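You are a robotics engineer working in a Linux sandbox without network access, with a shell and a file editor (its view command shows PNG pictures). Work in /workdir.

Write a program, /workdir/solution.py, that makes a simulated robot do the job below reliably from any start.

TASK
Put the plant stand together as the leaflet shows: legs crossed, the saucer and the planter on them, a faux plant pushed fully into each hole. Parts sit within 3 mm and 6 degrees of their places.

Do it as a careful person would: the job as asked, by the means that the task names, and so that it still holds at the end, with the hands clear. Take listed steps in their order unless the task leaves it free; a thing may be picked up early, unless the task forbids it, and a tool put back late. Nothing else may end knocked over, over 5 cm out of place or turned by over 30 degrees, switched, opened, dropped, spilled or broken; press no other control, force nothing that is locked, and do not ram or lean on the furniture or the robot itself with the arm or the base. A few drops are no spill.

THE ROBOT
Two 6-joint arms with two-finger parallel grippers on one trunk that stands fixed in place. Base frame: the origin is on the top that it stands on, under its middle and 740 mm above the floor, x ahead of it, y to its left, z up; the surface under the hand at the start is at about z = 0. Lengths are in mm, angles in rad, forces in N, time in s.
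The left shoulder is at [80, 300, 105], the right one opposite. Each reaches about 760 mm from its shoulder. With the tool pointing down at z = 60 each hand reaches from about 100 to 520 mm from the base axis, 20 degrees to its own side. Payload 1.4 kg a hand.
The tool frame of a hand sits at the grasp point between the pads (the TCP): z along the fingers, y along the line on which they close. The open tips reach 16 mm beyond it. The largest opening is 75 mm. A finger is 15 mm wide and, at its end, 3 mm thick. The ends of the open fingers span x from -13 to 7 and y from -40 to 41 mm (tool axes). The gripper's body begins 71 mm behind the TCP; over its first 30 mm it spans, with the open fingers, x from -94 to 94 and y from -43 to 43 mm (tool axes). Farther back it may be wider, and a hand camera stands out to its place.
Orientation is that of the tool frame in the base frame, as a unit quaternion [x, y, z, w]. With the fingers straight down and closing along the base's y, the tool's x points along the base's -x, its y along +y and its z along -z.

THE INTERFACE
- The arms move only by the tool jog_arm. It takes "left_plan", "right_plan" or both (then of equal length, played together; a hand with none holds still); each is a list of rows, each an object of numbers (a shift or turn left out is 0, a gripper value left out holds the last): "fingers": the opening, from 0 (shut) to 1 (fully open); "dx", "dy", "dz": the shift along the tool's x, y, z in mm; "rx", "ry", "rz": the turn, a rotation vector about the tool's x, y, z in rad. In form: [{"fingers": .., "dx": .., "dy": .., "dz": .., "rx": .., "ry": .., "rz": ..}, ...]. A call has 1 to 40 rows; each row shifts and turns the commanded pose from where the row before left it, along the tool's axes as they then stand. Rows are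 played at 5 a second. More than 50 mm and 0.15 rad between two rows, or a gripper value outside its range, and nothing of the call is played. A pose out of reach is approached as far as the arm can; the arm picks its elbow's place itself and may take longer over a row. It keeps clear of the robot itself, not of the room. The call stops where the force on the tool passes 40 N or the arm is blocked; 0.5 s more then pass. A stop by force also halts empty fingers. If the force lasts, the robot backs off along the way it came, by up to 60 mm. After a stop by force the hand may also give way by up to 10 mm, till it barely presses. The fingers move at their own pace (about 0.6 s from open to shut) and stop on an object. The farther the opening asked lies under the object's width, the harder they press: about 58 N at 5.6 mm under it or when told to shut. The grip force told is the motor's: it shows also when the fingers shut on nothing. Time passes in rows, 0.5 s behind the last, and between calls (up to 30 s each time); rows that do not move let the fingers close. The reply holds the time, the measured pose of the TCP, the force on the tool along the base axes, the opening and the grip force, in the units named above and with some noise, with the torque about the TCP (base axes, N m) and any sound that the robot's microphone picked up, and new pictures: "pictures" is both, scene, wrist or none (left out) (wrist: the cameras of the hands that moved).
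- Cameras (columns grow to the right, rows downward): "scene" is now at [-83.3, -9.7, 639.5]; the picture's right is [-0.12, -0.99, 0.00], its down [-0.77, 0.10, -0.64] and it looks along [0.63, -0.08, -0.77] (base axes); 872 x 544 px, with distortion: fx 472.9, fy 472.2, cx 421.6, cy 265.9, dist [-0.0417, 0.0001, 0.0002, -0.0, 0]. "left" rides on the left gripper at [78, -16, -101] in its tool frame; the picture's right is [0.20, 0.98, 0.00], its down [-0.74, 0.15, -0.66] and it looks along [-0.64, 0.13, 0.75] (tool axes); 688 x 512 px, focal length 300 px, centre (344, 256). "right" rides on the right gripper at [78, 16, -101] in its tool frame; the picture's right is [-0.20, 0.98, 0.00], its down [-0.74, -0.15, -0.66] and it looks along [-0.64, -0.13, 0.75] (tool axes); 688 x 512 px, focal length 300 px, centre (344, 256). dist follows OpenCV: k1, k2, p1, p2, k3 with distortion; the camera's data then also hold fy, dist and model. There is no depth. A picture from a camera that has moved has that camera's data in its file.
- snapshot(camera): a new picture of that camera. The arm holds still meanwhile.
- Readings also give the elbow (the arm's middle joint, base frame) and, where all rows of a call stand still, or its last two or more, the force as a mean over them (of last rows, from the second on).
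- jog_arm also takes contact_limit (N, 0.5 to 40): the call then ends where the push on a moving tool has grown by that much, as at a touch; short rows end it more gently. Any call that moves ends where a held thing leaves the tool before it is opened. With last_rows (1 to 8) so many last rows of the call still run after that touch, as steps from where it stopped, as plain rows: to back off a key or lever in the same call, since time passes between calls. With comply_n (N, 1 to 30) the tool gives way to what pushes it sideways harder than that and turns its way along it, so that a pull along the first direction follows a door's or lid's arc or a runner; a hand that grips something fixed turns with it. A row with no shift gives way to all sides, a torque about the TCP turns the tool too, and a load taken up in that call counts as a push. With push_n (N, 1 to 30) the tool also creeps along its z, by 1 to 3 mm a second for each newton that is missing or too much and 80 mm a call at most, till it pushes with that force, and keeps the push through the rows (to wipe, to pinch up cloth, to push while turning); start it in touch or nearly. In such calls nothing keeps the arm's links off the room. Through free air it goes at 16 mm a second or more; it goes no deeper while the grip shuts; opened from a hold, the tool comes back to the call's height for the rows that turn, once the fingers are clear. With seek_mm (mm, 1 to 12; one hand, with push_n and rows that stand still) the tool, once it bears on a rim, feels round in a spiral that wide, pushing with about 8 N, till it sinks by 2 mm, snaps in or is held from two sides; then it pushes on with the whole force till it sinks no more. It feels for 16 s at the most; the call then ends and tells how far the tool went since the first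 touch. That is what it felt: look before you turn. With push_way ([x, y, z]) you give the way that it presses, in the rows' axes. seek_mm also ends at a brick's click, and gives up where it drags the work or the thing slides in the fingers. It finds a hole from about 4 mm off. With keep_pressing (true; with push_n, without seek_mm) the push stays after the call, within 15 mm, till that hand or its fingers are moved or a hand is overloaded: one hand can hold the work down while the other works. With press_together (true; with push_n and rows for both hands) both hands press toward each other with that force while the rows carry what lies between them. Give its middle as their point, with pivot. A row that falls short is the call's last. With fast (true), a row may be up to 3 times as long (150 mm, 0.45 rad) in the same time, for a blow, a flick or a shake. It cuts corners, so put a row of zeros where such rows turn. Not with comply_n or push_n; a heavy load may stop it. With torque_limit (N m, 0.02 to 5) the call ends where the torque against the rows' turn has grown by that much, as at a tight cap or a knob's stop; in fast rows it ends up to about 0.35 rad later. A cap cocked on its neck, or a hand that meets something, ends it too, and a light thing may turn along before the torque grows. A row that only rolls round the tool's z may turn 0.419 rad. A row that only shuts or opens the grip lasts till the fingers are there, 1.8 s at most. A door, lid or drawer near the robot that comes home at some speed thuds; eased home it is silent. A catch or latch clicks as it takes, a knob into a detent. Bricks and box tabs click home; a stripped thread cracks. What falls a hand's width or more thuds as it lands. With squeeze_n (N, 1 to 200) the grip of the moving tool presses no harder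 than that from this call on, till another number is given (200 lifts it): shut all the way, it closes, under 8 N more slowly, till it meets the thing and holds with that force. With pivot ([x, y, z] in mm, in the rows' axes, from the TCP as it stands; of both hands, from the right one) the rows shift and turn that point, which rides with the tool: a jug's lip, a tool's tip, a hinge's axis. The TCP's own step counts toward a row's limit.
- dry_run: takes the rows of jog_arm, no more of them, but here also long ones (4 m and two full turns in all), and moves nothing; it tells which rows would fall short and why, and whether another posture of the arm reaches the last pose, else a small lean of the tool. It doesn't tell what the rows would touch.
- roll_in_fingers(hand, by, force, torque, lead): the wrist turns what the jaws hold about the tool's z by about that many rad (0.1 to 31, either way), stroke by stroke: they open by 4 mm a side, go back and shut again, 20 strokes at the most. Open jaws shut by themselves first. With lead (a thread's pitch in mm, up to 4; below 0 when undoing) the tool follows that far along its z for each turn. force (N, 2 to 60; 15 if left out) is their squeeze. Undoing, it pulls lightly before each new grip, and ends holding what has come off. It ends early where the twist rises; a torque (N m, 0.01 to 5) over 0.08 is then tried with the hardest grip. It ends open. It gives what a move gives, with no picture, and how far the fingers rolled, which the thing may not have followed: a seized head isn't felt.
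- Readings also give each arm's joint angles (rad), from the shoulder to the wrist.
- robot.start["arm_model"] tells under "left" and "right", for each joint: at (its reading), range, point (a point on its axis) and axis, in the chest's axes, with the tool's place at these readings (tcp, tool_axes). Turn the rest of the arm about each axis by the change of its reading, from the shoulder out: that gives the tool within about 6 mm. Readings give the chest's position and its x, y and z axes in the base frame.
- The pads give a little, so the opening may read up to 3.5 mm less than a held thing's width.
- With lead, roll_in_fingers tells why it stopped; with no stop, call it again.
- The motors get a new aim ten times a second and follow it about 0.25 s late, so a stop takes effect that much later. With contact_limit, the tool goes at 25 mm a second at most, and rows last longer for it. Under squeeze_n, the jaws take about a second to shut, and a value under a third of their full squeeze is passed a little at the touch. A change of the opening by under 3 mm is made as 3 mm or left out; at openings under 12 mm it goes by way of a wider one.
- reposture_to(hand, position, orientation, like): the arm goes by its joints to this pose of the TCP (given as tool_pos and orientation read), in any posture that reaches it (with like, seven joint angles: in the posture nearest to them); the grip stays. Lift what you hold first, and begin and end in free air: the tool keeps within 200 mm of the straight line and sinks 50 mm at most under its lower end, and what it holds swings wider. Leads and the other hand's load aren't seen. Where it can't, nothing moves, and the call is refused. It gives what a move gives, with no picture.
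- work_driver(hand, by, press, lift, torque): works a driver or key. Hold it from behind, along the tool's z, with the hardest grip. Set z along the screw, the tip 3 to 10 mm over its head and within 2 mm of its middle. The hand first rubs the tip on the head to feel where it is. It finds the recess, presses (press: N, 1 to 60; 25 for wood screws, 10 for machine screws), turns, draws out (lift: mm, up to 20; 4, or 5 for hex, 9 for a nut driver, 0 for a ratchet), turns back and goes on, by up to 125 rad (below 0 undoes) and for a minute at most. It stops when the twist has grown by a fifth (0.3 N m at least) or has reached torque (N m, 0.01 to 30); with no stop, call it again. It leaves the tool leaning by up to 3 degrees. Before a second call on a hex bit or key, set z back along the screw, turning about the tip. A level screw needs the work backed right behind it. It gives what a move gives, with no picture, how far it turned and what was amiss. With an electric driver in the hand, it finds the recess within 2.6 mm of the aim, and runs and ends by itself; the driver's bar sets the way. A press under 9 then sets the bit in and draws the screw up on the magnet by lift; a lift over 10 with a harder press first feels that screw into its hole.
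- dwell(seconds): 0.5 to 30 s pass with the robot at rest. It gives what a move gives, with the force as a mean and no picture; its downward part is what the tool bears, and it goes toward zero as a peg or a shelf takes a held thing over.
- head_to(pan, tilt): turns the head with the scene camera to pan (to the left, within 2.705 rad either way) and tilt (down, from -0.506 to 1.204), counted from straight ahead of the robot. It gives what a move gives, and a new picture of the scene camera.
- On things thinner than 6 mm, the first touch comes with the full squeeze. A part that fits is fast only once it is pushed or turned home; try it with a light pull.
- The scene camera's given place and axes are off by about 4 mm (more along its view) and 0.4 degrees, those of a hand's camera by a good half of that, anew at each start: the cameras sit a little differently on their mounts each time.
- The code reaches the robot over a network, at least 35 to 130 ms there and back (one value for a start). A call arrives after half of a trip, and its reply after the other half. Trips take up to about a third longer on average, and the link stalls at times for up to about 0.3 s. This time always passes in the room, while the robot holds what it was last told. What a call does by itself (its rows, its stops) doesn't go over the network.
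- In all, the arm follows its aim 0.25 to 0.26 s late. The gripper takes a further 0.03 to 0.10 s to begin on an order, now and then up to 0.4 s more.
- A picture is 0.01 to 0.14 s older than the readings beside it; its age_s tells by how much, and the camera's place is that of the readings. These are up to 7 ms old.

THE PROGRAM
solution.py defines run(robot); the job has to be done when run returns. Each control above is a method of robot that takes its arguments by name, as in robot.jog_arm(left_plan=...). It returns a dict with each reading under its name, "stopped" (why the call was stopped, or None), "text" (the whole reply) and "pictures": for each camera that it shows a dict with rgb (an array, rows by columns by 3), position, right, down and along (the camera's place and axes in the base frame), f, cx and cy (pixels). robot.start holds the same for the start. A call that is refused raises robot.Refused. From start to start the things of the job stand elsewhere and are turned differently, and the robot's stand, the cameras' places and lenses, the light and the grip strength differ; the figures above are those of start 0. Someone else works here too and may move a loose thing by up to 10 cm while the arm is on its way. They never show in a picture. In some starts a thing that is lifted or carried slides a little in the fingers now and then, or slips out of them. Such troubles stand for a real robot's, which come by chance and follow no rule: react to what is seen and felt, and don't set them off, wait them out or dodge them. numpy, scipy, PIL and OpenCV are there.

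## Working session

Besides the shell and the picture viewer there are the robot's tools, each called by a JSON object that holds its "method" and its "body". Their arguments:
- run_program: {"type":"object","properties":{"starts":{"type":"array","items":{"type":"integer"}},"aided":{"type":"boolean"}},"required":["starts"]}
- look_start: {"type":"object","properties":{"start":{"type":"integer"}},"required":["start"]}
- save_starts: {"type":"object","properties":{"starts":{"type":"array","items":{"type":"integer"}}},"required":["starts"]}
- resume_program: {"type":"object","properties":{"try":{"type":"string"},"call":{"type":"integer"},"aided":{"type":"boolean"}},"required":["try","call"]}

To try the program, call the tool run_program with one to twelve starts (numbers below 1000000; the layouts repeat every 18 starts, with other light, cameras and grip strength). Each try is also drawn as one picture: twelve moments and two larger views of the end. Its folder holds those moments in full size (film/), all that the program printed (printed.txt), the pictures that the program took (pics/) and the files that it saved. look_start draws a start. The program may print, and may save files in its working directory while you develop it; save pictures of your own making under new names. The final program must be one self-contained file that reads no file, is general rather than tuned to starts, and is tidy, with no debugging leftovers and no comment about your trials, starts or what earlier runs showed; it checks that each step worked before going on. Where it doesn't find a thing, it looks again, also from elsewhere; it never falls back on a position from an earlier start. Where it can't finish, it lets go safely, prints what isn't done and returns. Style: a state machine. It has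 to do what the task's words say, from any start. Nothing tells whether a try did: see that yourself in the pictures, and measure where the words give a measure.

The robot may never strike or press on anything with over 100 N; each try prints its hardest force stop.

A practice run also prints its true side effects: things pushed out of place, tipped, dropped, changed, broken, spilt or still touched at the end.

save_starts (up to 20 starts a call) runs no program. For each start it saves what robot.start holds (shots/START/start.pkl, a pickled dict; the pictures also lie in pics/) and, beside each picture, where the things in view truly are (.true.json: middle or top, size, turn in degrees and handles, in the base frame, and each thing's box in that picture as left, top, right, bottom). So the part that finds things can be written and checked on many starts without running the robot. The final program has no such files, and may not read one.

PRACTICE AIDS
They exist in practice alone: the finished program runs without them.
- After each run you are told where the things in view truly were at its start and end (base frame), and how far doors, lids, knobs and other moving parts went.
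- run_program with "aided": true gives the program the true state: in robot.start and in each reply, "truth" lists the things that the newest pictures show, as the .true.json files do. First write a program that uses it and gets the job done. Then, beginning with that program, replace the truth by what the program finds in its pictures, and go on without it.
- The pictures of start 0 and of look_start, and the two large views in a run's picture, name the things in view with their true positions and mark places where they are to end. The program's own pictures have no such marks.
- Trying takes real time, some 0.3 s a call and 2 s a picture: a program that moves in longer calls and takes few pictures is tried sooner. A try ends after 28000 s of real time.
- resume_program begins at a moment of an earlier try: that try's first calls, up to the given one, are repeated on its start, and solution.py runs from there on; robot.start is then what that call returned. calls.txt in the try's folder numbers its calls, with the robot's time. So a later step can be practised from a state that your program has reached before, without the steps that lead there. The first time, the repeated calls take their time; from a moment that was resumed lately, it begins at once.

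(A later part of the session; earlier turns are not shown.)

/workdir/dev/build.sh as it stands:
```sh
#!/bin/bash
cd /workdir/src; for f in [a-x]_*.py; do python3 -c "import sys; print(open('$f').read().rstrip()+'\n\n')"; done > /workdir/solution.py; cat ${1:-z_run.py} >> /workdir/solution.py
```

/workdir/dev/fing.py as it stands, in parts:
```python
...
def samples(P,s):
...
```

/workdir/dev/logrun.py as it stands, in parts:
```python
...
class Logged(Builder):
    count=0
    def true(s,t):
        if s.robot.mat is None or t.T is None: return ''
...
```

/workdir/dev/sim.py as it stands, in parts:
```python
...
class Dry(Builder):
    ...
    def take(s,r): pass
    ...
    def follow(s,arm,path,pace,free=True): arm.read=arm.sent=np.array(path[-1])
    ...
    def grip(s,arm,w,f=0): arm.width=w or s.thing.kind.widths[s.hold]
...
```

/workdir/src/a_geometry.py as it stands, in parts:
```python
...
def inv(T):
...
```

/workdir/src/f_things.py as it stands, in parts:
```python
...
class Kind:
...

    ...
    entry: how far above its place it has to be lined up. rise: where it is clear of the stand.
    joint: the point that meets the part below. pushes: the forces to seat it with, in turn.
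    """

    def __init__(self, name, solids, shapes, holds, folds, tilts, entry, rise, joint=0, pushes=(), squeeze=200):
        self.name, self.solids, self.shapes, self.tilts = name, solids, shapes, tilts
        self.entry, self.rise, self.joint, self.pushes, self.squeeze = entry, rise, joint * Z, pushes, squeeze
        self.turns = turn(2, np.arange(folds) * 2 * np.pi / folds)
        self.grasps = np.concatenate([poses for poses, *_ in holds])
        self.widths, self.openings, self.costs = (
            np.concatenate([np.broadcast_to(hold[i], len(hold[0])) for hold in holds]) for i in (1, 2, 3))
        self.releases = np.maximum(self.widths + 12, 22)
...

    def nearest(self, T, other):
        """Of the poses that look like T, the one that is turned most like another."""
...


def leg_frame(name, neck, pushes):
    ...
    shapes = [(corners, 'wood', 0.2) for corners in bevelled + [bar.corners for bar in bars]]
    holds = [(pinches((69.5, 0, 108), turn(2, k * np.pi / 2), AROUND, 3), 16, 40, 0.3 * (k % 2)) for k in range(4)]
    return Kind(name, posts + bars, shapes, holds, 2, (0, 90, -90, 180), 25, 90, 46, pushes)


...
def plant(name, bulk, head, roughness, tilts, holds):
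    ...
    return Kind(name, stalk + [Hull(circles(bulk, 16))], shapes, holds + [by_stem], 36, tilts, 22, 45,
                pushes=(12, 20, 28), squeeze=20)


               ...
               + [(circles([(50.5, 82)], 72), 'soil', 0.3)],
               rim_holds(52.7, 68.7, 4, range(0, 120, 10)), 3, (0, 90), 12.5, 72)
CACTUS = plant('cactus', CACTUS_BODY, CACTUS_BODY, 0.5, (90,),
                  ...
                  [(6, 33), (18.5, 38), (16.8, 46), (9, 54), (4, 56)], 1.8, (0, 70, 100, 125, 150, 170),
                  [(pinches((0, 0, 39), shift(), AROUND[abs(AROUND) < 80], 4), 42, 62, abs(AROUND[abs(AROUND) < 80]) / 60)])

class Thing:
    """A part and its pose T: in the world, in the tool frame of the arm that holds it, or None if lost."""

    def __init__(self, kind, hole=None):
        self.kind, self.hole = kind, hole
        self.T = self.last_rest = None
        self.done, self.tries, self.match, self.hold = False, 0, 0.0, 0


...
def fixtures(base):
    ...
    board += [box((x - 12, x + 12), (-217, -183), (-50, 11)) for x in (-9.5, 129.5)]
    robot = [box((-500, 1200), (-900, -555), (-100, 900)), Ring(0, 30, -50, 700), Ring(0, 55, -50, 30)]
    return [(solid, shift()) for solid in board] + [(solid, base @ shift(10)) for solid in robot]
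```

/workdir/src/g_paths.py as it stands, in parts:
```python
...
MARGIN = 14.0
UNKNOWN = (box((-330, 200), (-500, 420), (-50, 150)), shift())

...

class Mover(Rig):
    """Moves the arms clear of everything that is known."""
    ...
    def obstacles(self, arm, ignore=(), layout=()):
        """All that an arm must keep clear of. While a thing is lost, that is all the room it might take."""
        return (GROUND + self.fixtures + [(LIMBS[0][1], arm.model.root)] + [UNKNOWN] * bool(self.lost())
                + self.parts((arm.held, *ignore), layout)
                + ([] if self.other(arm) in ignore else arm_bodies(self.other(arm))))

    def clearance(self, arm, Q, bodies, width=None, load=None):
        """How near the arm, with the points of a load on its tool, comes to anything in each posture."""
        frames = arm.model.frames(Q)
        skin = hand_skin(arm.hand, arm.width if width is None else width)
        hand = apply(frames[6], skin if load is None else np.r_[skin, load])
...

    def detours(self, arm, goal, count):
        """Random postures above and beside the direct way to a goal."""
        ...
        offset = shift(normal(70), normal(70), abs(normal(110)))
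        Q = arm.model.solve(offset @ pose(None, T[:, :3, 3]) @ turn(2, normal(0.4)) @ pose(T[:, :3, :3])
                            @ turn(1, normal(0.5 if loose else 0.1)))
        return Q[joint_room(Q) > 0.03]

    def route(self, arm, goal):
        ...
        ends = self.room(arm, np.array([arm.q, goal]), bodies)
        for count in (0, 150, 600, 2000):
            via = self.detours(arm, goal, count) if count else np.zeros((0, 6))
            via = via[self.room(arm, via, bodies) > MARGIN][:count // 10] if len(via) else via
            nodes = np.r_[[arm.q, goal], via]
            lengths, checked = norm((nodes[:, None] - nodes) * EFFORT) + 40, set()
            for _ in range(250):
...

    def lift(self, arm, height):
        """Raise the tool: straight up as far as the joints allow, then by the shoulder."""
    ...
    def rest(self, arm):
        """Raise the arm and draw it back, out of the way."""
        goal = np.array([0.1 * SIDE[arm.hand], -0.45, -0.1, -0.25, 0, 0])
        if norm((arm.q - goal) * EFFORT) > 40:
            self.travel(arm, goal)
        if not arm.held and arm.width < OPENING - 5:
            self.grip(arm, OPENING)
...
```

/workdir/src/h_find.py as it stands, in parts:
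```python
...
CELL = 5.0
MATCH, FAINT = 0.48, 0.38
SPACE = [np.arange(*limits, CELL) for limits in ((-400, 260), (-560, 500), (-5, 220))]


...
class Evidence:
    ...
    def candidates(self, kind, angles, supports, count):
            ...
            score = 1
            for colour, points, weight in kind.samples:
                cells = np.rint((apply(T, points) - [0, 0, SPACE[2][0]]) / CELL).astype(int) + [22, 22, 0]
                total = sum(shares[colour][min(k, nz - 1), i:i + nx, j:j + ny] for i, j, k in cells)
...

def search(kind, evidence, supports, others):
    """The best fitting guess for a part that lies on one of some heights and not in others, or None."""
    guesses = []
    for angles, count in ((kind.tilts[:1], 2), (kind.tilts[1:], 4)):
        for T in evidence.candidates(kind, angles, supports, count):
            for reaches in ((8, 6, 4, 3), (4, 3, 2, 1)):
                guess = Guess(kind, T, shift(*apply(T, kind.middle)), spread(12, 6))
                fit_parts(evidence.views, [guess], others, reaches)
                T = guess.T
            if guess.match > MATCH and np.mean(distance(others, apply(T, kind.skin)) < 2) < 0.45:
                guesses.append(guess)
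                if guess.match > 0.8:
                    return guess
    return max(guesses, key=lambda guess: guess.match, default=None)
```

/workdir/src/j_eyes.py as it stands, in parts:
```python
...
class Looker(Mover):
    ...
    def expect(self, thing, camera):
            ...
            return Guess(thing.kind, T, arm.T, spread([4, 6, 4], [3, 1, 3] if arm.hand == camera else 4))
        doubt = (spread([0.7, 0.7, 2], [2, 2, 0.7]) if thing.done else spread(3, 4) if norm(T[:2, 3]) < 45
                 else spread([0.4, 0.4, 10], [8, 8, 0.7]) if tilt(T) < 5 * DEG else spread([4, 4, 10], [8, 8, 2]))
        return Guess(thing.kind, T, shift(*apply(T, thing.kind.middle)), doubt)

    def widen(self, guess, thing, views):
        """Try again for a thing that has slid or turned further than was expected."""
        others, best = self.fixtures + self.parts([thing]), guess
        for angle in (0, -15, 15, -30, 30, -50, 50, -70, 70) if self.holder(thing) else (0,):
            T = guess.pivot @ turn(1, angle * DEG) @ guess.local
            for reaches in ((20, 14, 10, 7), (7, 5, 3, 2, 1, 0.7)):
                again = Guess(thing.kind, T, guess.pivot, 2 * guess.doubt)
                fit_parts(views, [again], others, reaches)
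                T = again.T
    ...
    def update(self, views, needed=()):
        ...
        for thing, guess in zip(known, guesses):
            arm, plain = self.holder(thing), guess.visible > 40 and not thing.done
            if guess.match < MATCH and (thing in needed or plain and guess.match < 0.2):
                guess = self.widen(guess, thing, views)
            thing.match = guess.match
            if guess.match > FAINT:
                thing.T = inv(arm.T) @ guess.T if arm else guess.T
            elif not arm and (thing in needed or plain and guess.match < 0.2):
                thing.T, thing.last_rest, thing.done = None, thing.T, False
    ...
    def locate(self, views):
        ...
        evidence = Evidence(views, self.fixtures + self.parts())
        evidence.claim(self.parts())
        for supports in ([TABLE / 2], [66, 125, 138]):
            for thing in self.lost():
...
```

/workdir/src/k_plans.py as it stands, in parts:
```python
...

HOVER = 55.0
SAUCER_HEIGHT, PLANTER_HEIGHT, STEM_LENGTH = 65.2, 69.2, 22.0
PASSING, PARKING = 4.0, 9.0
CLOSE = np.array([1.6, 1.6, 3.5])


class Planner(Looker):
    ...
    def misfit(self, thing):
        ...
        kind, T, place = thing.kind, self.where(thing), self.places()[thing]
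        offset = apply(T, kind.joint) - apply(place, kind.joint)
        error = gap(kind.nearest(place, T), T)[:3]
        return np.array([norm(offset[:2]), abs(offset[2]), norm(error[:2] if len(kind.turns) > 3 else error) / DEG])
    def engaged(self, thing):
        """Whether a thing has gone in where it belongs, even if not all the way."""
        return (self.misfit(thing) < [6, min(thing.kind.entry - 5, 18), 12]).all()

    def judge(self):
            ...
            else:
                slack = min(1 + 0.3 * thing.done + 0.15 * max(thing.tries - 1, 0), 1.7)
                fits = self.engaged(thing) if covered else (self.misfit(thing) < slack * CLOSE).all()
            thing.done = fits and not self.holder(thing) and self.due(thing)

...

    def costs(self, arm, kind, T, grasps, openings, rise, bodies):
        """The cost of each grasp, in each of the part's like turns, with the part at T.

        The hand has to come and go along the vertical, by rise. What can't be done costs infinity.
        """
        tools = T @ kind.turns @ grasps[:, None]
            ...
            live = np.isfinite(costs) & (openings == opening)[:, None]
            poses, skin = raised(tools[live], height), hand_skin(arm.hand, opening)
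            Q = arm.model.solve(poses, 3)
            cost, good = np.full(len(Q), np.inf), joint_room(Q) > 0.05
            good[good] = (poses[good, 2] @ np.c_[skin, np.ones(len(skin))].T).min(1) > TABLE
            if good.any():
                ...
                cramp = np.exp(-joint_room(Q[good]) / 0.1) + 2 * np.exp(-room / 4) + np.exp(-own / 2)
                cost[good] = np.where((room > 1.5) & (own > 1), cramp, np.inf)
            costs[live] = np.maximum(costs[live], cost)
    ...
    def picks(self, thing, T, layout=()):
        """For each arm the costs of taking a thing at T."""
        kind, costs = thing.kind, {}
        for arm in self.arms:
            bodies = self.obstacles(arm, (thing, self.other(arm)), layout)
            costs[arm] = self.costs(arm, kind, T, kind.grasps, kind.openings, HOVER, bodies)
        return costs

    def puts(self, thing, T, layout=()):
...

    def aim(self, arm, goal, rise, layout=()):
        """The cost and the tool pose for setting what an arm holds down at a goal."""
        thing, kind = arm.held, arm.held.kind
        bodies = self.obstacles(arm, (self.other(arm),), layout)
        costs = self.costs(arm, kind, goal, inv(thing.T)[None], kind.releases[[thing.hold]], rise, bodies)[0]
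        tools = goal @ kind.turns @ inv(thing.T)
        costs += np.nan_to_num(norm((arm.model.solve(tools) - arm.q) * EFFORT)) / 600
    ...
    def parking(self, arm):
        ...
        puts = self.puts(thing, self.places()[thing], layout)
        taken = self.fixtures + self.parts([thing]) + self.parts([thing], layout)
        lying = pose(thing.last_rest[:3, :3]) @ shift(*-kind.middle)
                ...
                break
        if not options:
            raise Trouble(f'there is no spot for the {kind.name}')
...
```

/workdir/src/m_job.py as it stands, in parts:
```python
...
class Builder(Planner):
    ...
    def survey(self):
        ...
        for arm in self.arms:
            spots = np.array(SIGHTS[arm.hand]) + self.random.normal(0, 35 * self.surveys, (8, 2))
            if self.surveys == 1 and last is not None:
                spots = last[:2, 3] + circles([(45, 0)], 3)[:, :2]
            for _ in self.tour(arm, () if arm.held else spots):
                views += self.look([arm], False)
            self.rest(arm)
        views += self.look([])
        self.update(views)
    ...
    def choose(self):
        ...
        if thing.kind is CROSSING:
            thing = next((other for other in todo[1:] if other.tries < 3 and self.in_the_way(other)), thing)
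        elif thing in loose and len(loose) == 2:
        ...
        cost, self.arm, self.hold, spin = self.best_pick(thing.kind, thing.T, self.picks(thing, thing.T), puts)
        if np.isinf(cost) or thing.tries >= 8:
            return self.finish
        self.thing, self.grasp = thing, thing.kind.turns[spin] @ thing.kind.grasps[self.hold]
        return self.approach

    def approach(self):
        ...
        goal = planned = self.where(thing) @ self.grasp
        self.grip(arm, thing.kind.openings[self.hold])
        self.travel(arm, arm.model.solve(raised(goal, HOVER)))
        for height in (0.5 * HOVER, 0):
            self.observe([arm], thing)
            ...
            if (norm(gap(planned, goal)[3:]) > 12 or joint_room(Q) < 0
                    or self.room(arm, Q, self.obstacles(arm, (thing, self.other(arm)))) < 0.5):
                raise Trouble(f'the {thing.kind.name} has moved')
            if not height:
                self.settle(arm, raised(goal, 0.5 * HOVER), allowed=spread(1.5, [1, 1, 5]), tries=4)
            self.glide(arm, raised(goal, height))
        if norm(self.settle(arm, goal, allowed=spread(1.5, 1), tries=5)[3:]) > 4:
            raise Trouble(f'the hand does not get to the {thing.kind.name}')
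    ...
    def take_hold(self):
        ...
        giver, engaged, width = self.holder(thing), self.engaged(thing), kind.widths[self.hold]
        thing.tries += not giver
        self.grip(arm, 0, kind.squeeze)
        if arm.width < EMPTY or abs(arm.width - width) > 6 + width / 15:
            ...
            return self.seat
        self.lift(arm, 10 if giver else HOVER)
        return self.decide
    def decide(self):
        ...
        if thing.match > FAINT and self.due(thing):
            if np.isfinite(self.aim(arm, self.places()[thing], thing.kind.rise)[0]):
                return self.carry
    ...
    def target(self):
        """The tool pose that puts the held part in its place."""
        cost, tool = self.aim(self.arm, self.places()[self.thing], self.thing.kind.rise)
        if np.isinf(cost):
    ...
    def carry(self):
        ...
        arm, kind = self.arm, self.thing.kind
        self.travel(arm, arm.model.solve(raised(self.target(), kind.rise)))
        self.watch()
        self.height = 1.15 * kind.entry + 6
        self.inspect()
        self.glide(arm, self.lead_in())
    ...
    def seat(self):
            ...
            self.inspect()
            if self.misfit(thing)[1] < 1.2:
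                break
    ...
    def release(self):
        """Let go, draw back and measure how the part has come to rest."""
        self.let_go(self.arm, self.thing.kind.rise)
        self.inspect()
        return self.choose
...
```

```bash
cd /workdir/src; cp -r ../src ../src_v1; python3 - <<'E'
import re
def sub(f,a,b,n=1):
    s=open(f).read(); assert s.count(a)>=1,(f,a); assert n==0 or s.count(a)==n,(f,a,s.count(a)); open(f,'w').write(s.replace(a,b))
# ---- things
f='f_things.py'
sub(f,"""    joint: the point that meets the part below. pushes: the forces to seat it with, in turn.
    \"\"\"

    def __init__(self, name, solids, shapes, holds, folds, tilts, entry, rise, joint=0, pushes=(), squeeze=200):
        self.name, self.solids, self.shapes, self.tilts = name, solids, shapes, tilts
        self.entry, self.rise, self.joint, self.pushes, self.squeeze = entry, rise, joint * Z, pushes, squeeze
""","""    joint: the point that meets the part below. pushes: the forces to seat it with, in turn.
    close: how near its place it should end, on the level and in height in mm, and in degrees.
    \"\"\"

    def __init__(self, name, solids, shapes, holds, folds, tilts, entry, rise, joint=0, pushes=(),
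                 squeeze=200, close=(1.6, 2, 3.5)):
        self.name, self.solids, self.shapes, self.tilts = name, solids, shapes, tilts
        self.entry, self.rise, self.joint = entry, rise, joint * Z
        self.pushes, self.squeeze, self.close = pushes, squeeze, np.array(close)
""")
sub(f,"""    def nearest(self, T, other):""","""    def way_out(self, T):
        \"\"\"The direction from which a hand comes to the part at T.\"\"\"
        return T[:3, 2] if self is PLANTER else Z

    def grounded(self, T):
        \"\"\"T raised or lowered till the part rests on the board or the table.\"\"\"
        P = apply(T, self.skin)
        return shift(z=(np.where((abs(P[:, :2]) < BOARD).all(1), 0, TABLE) - P[:, 2]).max()) @ T

    def nearest(self, T, other):""")
sub(f,"""    holds = [(pinches((69.5, 0, 108), turn(2, k * np.pi / 2), AROUND, 3), 16, 40, 0.3 * (k % 2)) for k in range(4)]
""","""    holds = [(pinches((69.5, 0, 108), turn(2, k * np.pi / 2), AROUND, depth), 16, 40, 0.3 * (k % 2) + cost)
             for k in range(4) for depth, cost in ((3, 0), (13, 2))]
""")
sub(f,"pushes=(12, 20, 28), squeeze=20)","pushes=(12, 20, 28), squeeze=20, close=(4.5, 2, 8))")
sub(f,"3, (0, 90), 12.5, 72)","3, (0, 90), 56, 72)")
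sub(f,"pinches((0, 0, 39), shift(), AROUND[abs(AROUND) < 80], 4)","pinches((0, 0, 40), shift(), AROUND[abs(AROUND) < 80], 6)")
sub(f,"""        self.done, self.tries, self.match, self.hold = False, 0, 0.0, 0
""","""        self.done, self.match, self.hold = False, 0.0, 0
        self.tries = []
""")
sub(f,"""    \"\"\"A part and its pose T: in the world, in the tool frame of the arm that holds it, or None if lost.\"\"\"
""","""    \"\"\"A part and its pose T: in the world, in the tool frame of the arm that holds it, or None if lost.

    tries: the arm and the tool pose of each time that a hand went for it.
    \"\"\"
""")
sub(f,"Ring(0, 30, -50, 700)","Ring(0, 34, -50, 700)")
# ---- paths
f='g_paths.py'
sub(f,"""UNKNOWN = (box(""","""PLINTH = Ring(0, 60, -105, 150)
UNKNOWN = (box(""")
sub(f,"""class Mover(Rig):""","""def resting(arm):
    \"\"\"The posture with the arm raised and drawn back, out of the way.\"\"\"
    return np.array([0.1 * SIDE[arm.hand], -0.45, -0.1, -0.25, 0, 0])


class Mover(Rig):""")
sub(f,"""        \"\"\"All that an arm must keep clear of. While a thing is lost, that is all the room it might take.\"\"\"
        return (GROUND + self.fixtures + [(LIMBS[0][1], arm.model.root)] + [UNKNOWN] * bool(self.lost())
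                + self.parts((arm.held, *ignore), layout)
                + ([] if self.other(arm) in ignore else arm_bodies(self.other(arm))))
""","""        \"\"\"All that an arm must keep clear of. While a thing is lost, that is all the room it might take.

        Where the other arm is to be ignored, it counts as resting.
        \"\"\"
        other = self.other(arm)
        return (GROUND + self.fixtures + [(LIMBS[0][1], arm.model.root), (PLINTH, other.model.root)]
                + [UNKNOWN] * bool(self.lost()) + self.parts((arm.held, *ignore), layout)
                + arm_bodies(other, resting(other) if other in ignore else None))
""")
sub(f,"""        for count in (0, 150, 600, 2000):
            via = self.detours(arm, goal, count) if count else np.zeros((0, 6))
            via = via[self.room(arm, via, bodies) > MARGIN][:count // 10] if len(via) else via
""","""        for count in (0, 150, 600, 2000):
            via = self.detours(arm, goal, count) if count else self.corners(arm, goal)
            via = via[joint_room(via) > 0.03]
            via = via[self.room(arm, via, bodies) > MARGIN][:max(count // 10, 6)] if len(via) else via
""")
sub(f,"""        Q = arm.model.solve(offset @ pose(None, T[:, :3, 3]) @ turn(2, normal(0.4)) @ pose(T[:, :3, :3])
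                            @ turn(1, normal(0.5 if loose else 0.1)))
        return Q[joint_room(Q) > 0.03]
""","""        return arm.model.solve(offset @ pose(None, T[:, :3, 3]) @ turn(2, normal(0.4)) @ pose(T[:, :3, :3])
                               @ turn(1, normal(0.5 if loose else 0.1)))
""")
sub(f,"""    def detours(self""","""    def corners(self, arm, goal):
        \"\"\"Postures straight above both ends of the way to a goal, a little over the higher one.\"\"\"
        ends = arm.model.tool(np.array([arm.q, goal]))
        rises = ends[:, 2, 3].max() - ends[:, 2, 3]
        return arm.model.solve(np.concatenate([raised(ends, rises + more) for more in (3, 15, 40)]))

    def detours(self""")
sub(f,"""    def lift(self, arm, height):""","""    def skim(self, arm, goal):
        \"\"\"Carry a thing low over the table toward a tool pose at the stand, as far as that way is free.\"\"\"
        load = apply(arm.held.T, arm.held.kind.skin)
        poses = line(arm.T, raised(goal, apply(arm.T, load)[:, 2].min() - apply(goal, load)[:, 2].min()))
        Q = arm.model.solve(poses)
        free = (joint_room(Q) > 0.1) & (norm(apply(poses, load)[..., :2]).min(1) > 105)
        if free[0]:
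            free[free] = self.room(arm, Q[free], self.obstacles(arm)) > MARGIN
        if free[:3].all():
            self.follow(arm, Q[np.minimum.accumulate(free)], 20)

    def lift(self, arm, height):""")
sub(f,"""        \"\"\"Raise the arm and draw it back, out of the way.\"\"\"
        goal = np.array([0.1 * SIDE[arm.hand], -0.45, -0.1, -0.25, 0, 0])
        if norm((arm.q - goal) * EFFORT) > 40:
            self.travel(arm, goal)
""","""        if norm((arm.q - resting(arm)) * EFFORT) > 40:
            self.travel(arm, resting(arm))
""")
# ---- find
f='h_find.py'
sub(f,"""            for colour, points, weight in kind.samples:
""","""            for colour, points, weight in kind.samples[:1 if angle and kind is PLANTER else None]:
""")
s=open(f).read(); s=s[:s.index('def search(')]+'''def search(kind, evidence, supports, others):
    """The best fitting guess for a part that lies on one of some heights and not in others, or None."""
    guesses, on_ground = [], max(supports) <= 0
    upright, lying = (evidence.candidates(kind, angles, supports, count)
                      for angles, count in ((kind.tilts[:1], 2), (kind.tilts[1:], 4)))
    turned = [nudge(T @ shift(*kind.middle), np.r_[Z * yaw * DEG, 0, 0, 0]) @ shift(*-kind.middle)
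              for T in lying[:2] for yaw in range(0, 360, 45) if kind is PLANTER and on_ground]
    for T, rounds in [(T, ROUNDS[1:]) for T in upright + lying] + [(T, ROUNDS) for T in turned]:
        for reaches in rounds:
            T = kind.grounded(T) if on_ground else T
            guess = Guess(kind, T, shift(*apply(T, kind.middle)), spread(12, [6, 6, 1.5 if on_ground else 6]))
            fit_parts(evidence.views, [guess], others, reaches)
            T = guess.T
        if guess.match > MATCH and np.mean(distance(others, apply(T, kind.skin)) < 2) < 0.45:
            guesses.append(guess)
            if guess.match > 0.8:
                break
    return max(guesses, key=lambda guess: guess.match, default=None)


def turn_to_holes(T, views, bodies):
    """The planter's pose, turned about its axis if the views show its holes elsewhere."""
    poses = T @ turn(2, np.arange(0, 120, 3) * DEG)
    P, dark = apply(poses, HOLES + 0.1 * Z).reshape(-1, 3), 0
    for view in views:
        uv = view.project(P)
        seen = view.inside(uv) & ~hidden([*view.robot, *bodies, *PLANTER.at(T)], view.T[:3, 3], P)
        dark = dark + (seen * (likeness('hole', read(view.tints, uv)) - 0.3)).reshape(-1, 3).sum(1)
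    dark = dark + np.roll(dark, 2) + np.roll(dark, -2)
    return poses[dark.argmax()] if dark[0] < 0 and dark.max() > 3 else T
'''
open(f,'w').write(s)
sub(f,"""MATCH, FAINT = 0.48, 0.38
""","""MATCH, FAINT = 0.48, 0.38
ROUNDS = ((20, 14, 10, 7), (8, 6, 4, 3), (4, 3, 2, 1))
""")
# ---- eyes
f='j_eyes.py'
sub(f,"""        doubt = (spread([0.7, 0.7, 2], [2, 2, 0.7]) if thing.done else spread(3, 4) if norm(T[:2, 3]) < 45
                 else spread([0.4, 0.4, 10], [8, 8, 0.7]) if tilt(T) < 5 * DEG else spread([4, 4, 10], [8, 8, 2]))
""","""        doubt = (spread([0.5, 0.5, 1.5], [1.5, 1.5, 0.7]) if thing.done else spread(1.2, 2) if norm(T[:2, 3]) < 45
                 else spread([0.4, 0.4, 2], [2, 2, 0.7]) if tilt(T) < 5 * DEG else spread([2, 2, 4], [3, 3, 1.5]))
""")
sub(f,"""        others, best = self.fixtures + self.parts([thing]), guess
        for angle in (0, -15, 15, -30, 30, -50, 50, -70, 70) if self.holder(thing) else (0,):
            T = guess.pivot @ turn(1, angle * DEG) @ guess.local
            for reaches in ((20, 14, 10, 7), (7, 5, 3, 2, 1, 0.7)):
                again = Guess(thing.kind, T, guess.pivot, 2 * guess.doubt)
""","""        others, best, held = self.fixtures + self.parts([thing]), guess, self.holder(thing)
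        doubt = 2 * guess.doubt if held else np.maximum(3 * guess.doubt, spread([0, 0, 15], [12, 12, 0]))
        for angle in (0, -15, 15, -30, 30, -50, 50, -70, 70) if held else (0,):
            T = guess.pivot @ turn(1, angle * DEG) @ guess.local
            for reaches in ROUNDS:
                again = Guess(thing.kind, T, guess.pivot, doubt)
""")
sub(f,"""            arm, plain = self.holder(thing), guess.visible > 40 and not thing.done
            if guess.match < MATCH and (thing in needed or plain and guess.match < 0.2):
                guess = self.widen(guess, thing, views)
            thing.match = guess.match
            if guess.match > FAINT:
                thing.T = inv(arm.T) @ guess.T if arm else guess.T
""","""            arm, plain = self.holder(thing), guess.visible > 40 and (len(views) > 3 or not thing.done)
            if guess.match < MATCH and (thing in needed or plain and guess.match < 0.2):
                guess = self.widen(guess, thing, views)
            thing.match, T = guess.match, guess.T
            if guess.match > FAINT:
                if thing.kind is PLANTER and not thing.done:
                    T = turn_to_holes(T, views, self.parts([thing]))
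                thing.T = inv(arm.T) @ T if arm else T
""")
sub(f,"""        evidence.claim(self.parts())
""","""        evidence.claim(self.parts() + [(PLINTH, arm.model.root) for arm in self.arms])
""")
# ---- plans
f='k_plans.py'
sub(f,"""HOVER = 55.0
SAUCER_HEIGHT, PLANTER_HEIGHT, STEM_LENGTH = 65.2, 69.2, 22.0
PASSING, PARKING = 4.0, 9.0
CLOSE = np.array([1.6, 1.6, 3.5])
""","""HOVER = 55.0
SAUCER_HEIGHT, PLANTER_HEIGHT, STEM_LENGTH = 65.6, 69.5, 22.0
PASSING, PARKING = 4.0, 9.0
""")
sub(f,"""        offset = apply(T, kind.joint) - apply(place, kind.joint)
""","""        offset = apply(T, kind.middle) - apply(place, kind.middle)
""")
sub(f,"""        return (self.misfit(thing) < [6, min(thing.kind.entry - 5, 18), 12]).all()
""","""        return (self.misfit(thing) < [7, 8 if thing.kind is PLANTER else 17, 12]).all()
""")
sub(f,"""                slack = min(1 + 0.3 * thing.done + 0.15 * max(thing.tries - 1, 0), 1.7)
                fits = self.engaged(thing) if covered else (self.misfit(thing) < slack * CLOSE).all()
""","""                slack = min(1 + 0.4 * thing.done + 0.15 * len(thing.tries[1:]), 1.7)
                fits = self.engaged(thing) and (covered or (self.misfit(thing) < slack * thing.kind.close).all())
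""")
sub(f,"""    def costs(self, arm, kind, T, grasps, openings, rise, bodies):
        \"\"\"The cost of each grasp, in each of the part's like turns, with the part at T.

        The hand has to come and go along the vertical, by rise. What can't be done costs infinity.
        \"\"\"""","""    def costs(self, arm, kind, T, grasps, openings, rise, bodies, spare=1.0):
        \"\"\"The cost of each grasp, in each of the part's like turns, with the part at T.

        The hand has to come and go straight, by rise, with room to spare. What can't be done costs infinity.
        \"\"\"""")
sub(f,"poses, skin = raised(tools[live], height), hand_skin(arm.hand, opening)","poses, skin = shift(*height * kind.way_out(T)) @ tools[live], hand_skin(arm.hand, opening)")
sub(f,"joint_room(Q) > 0.05\n","joint_room(Q) > 0.035 + 0.025 * spare\n")
sub(f,"np.where((room > 1.5) & (own > 1), cramp, np.inf)","np.where((room > 2 * spare) & (own > 3 * spare - 2), cramp, np.inf)")
sub(f,"""        \"\"\"For each arm the costs of taking a thing at T.\"\"\"
        kind, costs = thing.kind, {}
        for arm in self.arms:
            bodies = self.obstacles(arm, (thing, self.other(arm)), layout)
            costs[arm] = self.costs(arm, kind, T, kind.grasps, kind.openings, HOVER, bodies)
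        return costs
""","""        \"\"\"For each arm the costs of taking a thing at T. What was tried before costs more.\"\"\"
        kind, costs = thing.kind, {}
        for arm in self.arms:
            bodies = self.obstacles(arm, (thing, self.other(arm)), layout)
            costs[arm] = self.costs(arm, kind, T, kind.grasps, kind.openings, HOVER, bodies)
        for arm, tool in thing.tries:
            apart = (T @ kind.turns @ kind.grasps[:, None] - tool) * [2, 2, 2, 0.02]
            costs[arm] += 3 * np.exp(-(apart**2).sum((2, 3)) / 2)
        return costs
""")
sub(f,"""    def aim(self, arm, goal, rise, layout=()):
        \"\"\"The cost and the tool pose for setting what an arm holds down at a goal.\"\"\"
        thing, kind = arm.held, arm.held.kind
        bodies = self.obstacles(arm, (self.other(arm),), layout)
        costs = self.costs(arm, kind, goal, inv(thing.T)[None], kind.releases[[thing.hold]], rise, bodies)[0]
""","""    def aim(self, arm, goal, rise, spare):
        \"\"\"The cost and the tool pose for setting what an arm holds down at a goal.\"\"\"
        thing, kind = arm.held, arm.held.kind
        bodies = self.obstacles(arm, (self.other(arm),))
        costs = self.costs(arm, kind, goal, inv(thing.T)[None], kind.releases[[thing.hold]], rise, bodies, spare)[0]
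""")
s=open(f).read(); a=s.index("        taken = self.fixtures"); b=s.index("        if not options:")
s=s[:a]+'''        taken = (self.fixtures + self.parts([thing]) + self.parts([thing], layout)
                 + [(PLINTH, each.model.root) for each in self.arms])
        lying = pose(None if kind in (SAUCER, PLANTER) else thing.last_rest[:3, :3]) @ shift(*-kind.middle)
        for _ in range(1500):
            T = shift(*self.random.uniform([-250, -380], [130, 380])) @ turn(2, self.random.uniform(-np.pi, np.pi))
            T = kind.grounded(T @ lying)
            P = apply(T, kind.skin)
            inside = (BOARD - abs(P[:, :2])).min(1)
            if ((inside.min() > 10 or inside.max() < -20 and len(options) % 4 == 3)
                    and norm(P[:, :2]).min() > 110 and distance(taken, P, 30.0).min() > 28):
                cost, tool = self.aim(arm, T, HOVER, 0.3)
                if np.isfinite(cost):
                    options.append((cost + min(self.outlook(thing, T, puts), 30), tool))
            if len(options) > 40 or len(options) > 8 and min(cost for cost, _ in options) < PASSING:
                break
'''+s[b:]
open(f,'w').write(s)
# ---- job
f='m_job.py'
sub(f,"""            spots = np.array(SIGHTS[arm.hand]) + self.random.normal(0, 35 * self.surveys, (8, 2))
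            if self.surveys == 1 and last is not None:
                spots = last[:2, 3] + circles([(45, 0)], 3)[:, :2]
            for _ in self.tour(arm, () if arm.held else spots):
                views += self.look([arm], False)
            self.rest(arm)
""","""            spots = np.array(list(product((-210, -70, 70), SIDE[arm.hand] * np.array([40, 200, 360]))))
            spots = spots + self.random.normal(0, 35, spots.shape)
            if self.surveys == 1 and last is not None:
                spots = last[:2, 3] + circles([(45, 0)], 3)[:, :2]
            for k, _ in enumerate(self.tour(arm, () if arm.held else spots)):
                views += self.look([arm], k == 2)
            self.rest(arm)
""")
sub(f,"other.tries < 3 and","len(other.tries) < 4 and")
sub(f,"""        if np.isinf(cost) or thing.tries >= 8:
            return self.finish
        self.thing, self.grasp = thing, thing.kind.turns[spin] @ thing.kind.grasps[self.hold]
""","""        if np.isinf(cost) or len(thing.tries) >= 10:
            return self.finish
        self.thing, self.grasp = thing, thing.kind.turns[spin] @ thing.kind.grasps[self.hold]
        thing.tries.append((self.arm, thing.T @ self.grasp))
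""")
sub(f,"""        self.grip(arm, thing.kind.openings[self.hold])
        self.travel(arm, arm.model.solve(raised(goal, HOVER)))
""","""        away = lambda length: shift(*length * thing.kind.way_out(self.where(thing))) @ goal
        self.grip(arm, thing.kind.openings[self.hold])
        self.travel(arm, arm.model.solve(away(HOVER)))
""")
sub(f,"""                self.settle(arm, raised(goal, 0.5 * HOVER), allowed=spread(1.5, [1, 1, 5]), tries=4)
            self.glide(arm, raised(goal, height))
""","""                self.settle(arm, away(0.5 * HOVER), allowed=spread(1.5, [1, 1, 5]), tries=4)
            self.glide(arm, away(height))
""")
sub(f,"self.obstacles(arm, (thing, self.other(arm)))) < 0.5","self.obstacles(arm, (thing, self.other(arm)))) < 0")
sub(f,"        thing.tries += not giver\n","")
sub(f,"self.lift(arm, 10 if giver else HOVER)","self.lift(arm, 10 if giver else 25)")
sub(f,"self.aim(arm, self.places()[thing], thing.kind.rise)[0]","self.aim(arm, self.places()[thing], thing.kind.rise, -0.4)[0]")
sub(f,"self.aim(self.arm, self.places()[self.thing], self.thing.kind.rise)","self.aim(self.arm, self.places()[self.thing], self.thing.kind.rise, -1.2)")
sub(f,"""        self.travel(arm, arm.model.solve(raised(self.target(), kind.rise)))
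        self.watch()
        self.height = 1.15 * kind.entry + 6
""","""        self.skim(arm, self.target())
        self.travel(arm, arm.model.solve(raised(self.target(), kind.rise)))
        self.watch()
        self.height = 1.15 * kind.entry + 6
""")
sub(f,"if self.misfit(thing)[1] < 1.2:","if self.misfit(thing)[1] < 1.7:")
sub(f,"""        self.let_go(self.arm, self.thing.kind.rise)
""","""        thing = self.thing
        self.let_go(self.arm, thing.kind.rise)
        thing.T = shift(*apply(thing.T, thing.kind.middle)) @ turn(2, heading(thing.T)) @ shift(*-thing.kind.middle)
""")
E
cd ../dev; export OMP_NUM_THREADS=1 OPENBLAS_NUM_THREADS=1; (python sim.py "range(0,9)" > /tmp/s1 2>&1 &  python sim.py "range(9,18)" > /tmp/s2 2>&1; wait); cat /tmp/s1 /tmp/s2 | grep -v "put together"
```

```text
0 cact:R 80/10 c9.6 | PARK[-38. 138.] | cros:R 60/60 c0.2 | sauc:L 20/20 c1.6 | plan:L 30/30 c1.1 | succ1:L 30/30 c1.1 | succ2:R 20/20 c1.0 | cact:R 50/40 c2.1 9s
1 cros:L 60/60 c0.2 | sauc:L 10/10 c1.3 | plan:L 30/30 c1.1 | succ1:L 20/20 c1.1 | succ2:R 30/30 c1.1 | cact:R 50/40 c2.0 6s
2 cact:L 90/0 c9.4 | PARK[-37. 192.] | cros:L 60/60 c0.2 | sauc:L 20/20 c1.3 | plan:L 30/30 c1.1 | succ1:L 20/20 c0.9 | succ2:R 30/30 c1.1 | cact:L 90/2 c2.3 9s
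3 cros:L 50/50 c0.2 | sauc:L 20/20 c1.6 | plan:L 30/30 c1.1 | succ1:L 20/20 c0.9 | succ2:R 30/30 c1.1 | cact:R 100/14 c4.1 7s
4 cros:L 50/50 c0.2 | sauc:L 20/20 c1.6 | plan:L 30/30 c1.1 | succ1:R 180/13 c4.9 | OFFER[ -60. -151.  234.] t81 | succ1:L 20/61 c4.9 | succ2:R 30/30 c1.1 | cact:L 60/30 c1.7 9s
5 cact:L 90/10 c10.1 | PARK[130.   9.] | cros:L 50/50 c0.2 | sauc:L 20/20 c1.3 | plan:L 20/20 c1.0 | succ1:R 180/13 c5.0 | OFFER[-125. -142.  224.] t86 | succ1:L 20/66 c5.0 | succ2:R 50/50 c1.8 | cact:L 50/39 c2.0 10s
6 cros:L 60/60 c0.2 | sauc:L 20/20 c1.6 | plan:L 30/30 c1.1 | succ1:L 30/30 c1.1 | succ2:R 30/30 c1.1 | cact:R 140/50 c5.7 | OFFER[-143.   24.  140.] t80 | cact:L 40/47 c5.7 11s
park: no free way for the right arm
7 cact:R 110/20 c9.7 | PARK[111. -33.] | cros:R 50/50 c0.2 | sauc:R 20/20 c1.6 | plan:R 40/40 c1.2 | succ1:R 0/0 c9.2 | PARK[-196.  -30.] | succ2:R 20/20 c1.0 | succ1:L 30/29 c1.1 | cact:R 60/29 c2.1 21s
8 cact:R 90/0 c9.4 | PARK[  65. -265.] | cros:L 60/60 c0.2 | sauc:L 20/20 c1.6 | plan:L 30/30 c1.1 | succ1:R 140/18 c5.7 | OFFER[-102.  -41.  196.] t74 | succ1:L 20/91 c5.7 | succ2:R 20/20 c1.1 | cact:R 50/37 c2.0 9s
9 cact:R 70/20 c9.7 | PARK[ 136. -140.] | cros:R 50/50 c0.2 | sauc:R 20/20 c1.6 | plan:R 30/30 c1.1 | succ1:L 40/40 c1.6 | succ2:R 20/20 c0.9 | cact:R 60/28 c2.3 9s
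10 cros:L 60/60 c0.2 | sauc:L 20/20 c1.6 | plan:L 30/30 c1.1 | succ1:R 180/13 c5.1 | OFFER[-174. -122.  270.] t85 | succ1:L 20/103 c5.1 | succ2:R 30/30 c1.2 | cact:R 50/41 c1.9 8s
11 cros:R 60/60 c0.2 | sauc:R 20/20 c1.3 | plan:L 30/30 c1.1 | succ1:L 20/20 c1.0 | succ2:R 20/20 c1.0 | cact:R 80/14 c2.7 7s
12 cact:L 80/10 c9.6 | PARK[120.  58.] | cros:L 60/60 c0.2 | sauc:L 20/20 c1.5 | plan:L 30/30 c1.1 | succ1:L 20/20 c0.9 | succ2:R 30/30 c1.1 | cact:L 50/39 c2.1 9s
13 cact:L 90/0 c9.4 | PARK[-122.   35.] | cros:L 60/60 c0.2 | sauc:L 20/20 c1.6 | plan:L 30/30 c1.1 | succ1:L 20/20 c0.9 | succ2:R 30/30 c1.1 | cact:L 60/30 c2.4 9s
14 cros:L 60/60 c0.2 | sauc:L 20/20 c1.6 | plan:L 30/30 c1.1 | succ1:L 20/20 c0.9 | succ2:R 30/30 c1.1 | cact:R 100/14 c4.2 7s
15 cact:L 90/10 c10.0 | PARK[-35. 268.] | cros:L 60/60 c0.2 | sauc:L 20/20 c1.3 | plan:L 30/30 c1.1 | succ1:L 20/20 c0.9 | succ2:R 30/30 c1.1 | cact:L 90/2 c2.4 10s
16 cact:R 90/0 c9.4 | PARK[  66. -270.] | cros:L 50/50 c0.2 | sauc:L 20/20 c1.6 | plan:L 30/30 c1.1 | succ1:L 20/20 c0.9 | succ2:R 30/30 c1.1 | cact:L 50/38 c2.0 9s
17 cact:L 90/0 c9.4 | PARK[-137.   16.] | cros:L 60/60 c0.2 | sauc:L 20/20 c1.6 | plan:L 30/30 c1.1 | succ1:L 30/30 c1.1 | succ2:R 30/30 c1.1 | cact:L 60/31 c2.4 9s
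```

```bash
cd /workdir/dev; sed -i 's/def true(s,t):/def true(s,t):/' logrun.py; ./build.sh ../dev/logrun.py; python3 -m py_compile ../solution.py
```

```text
(no output)
```

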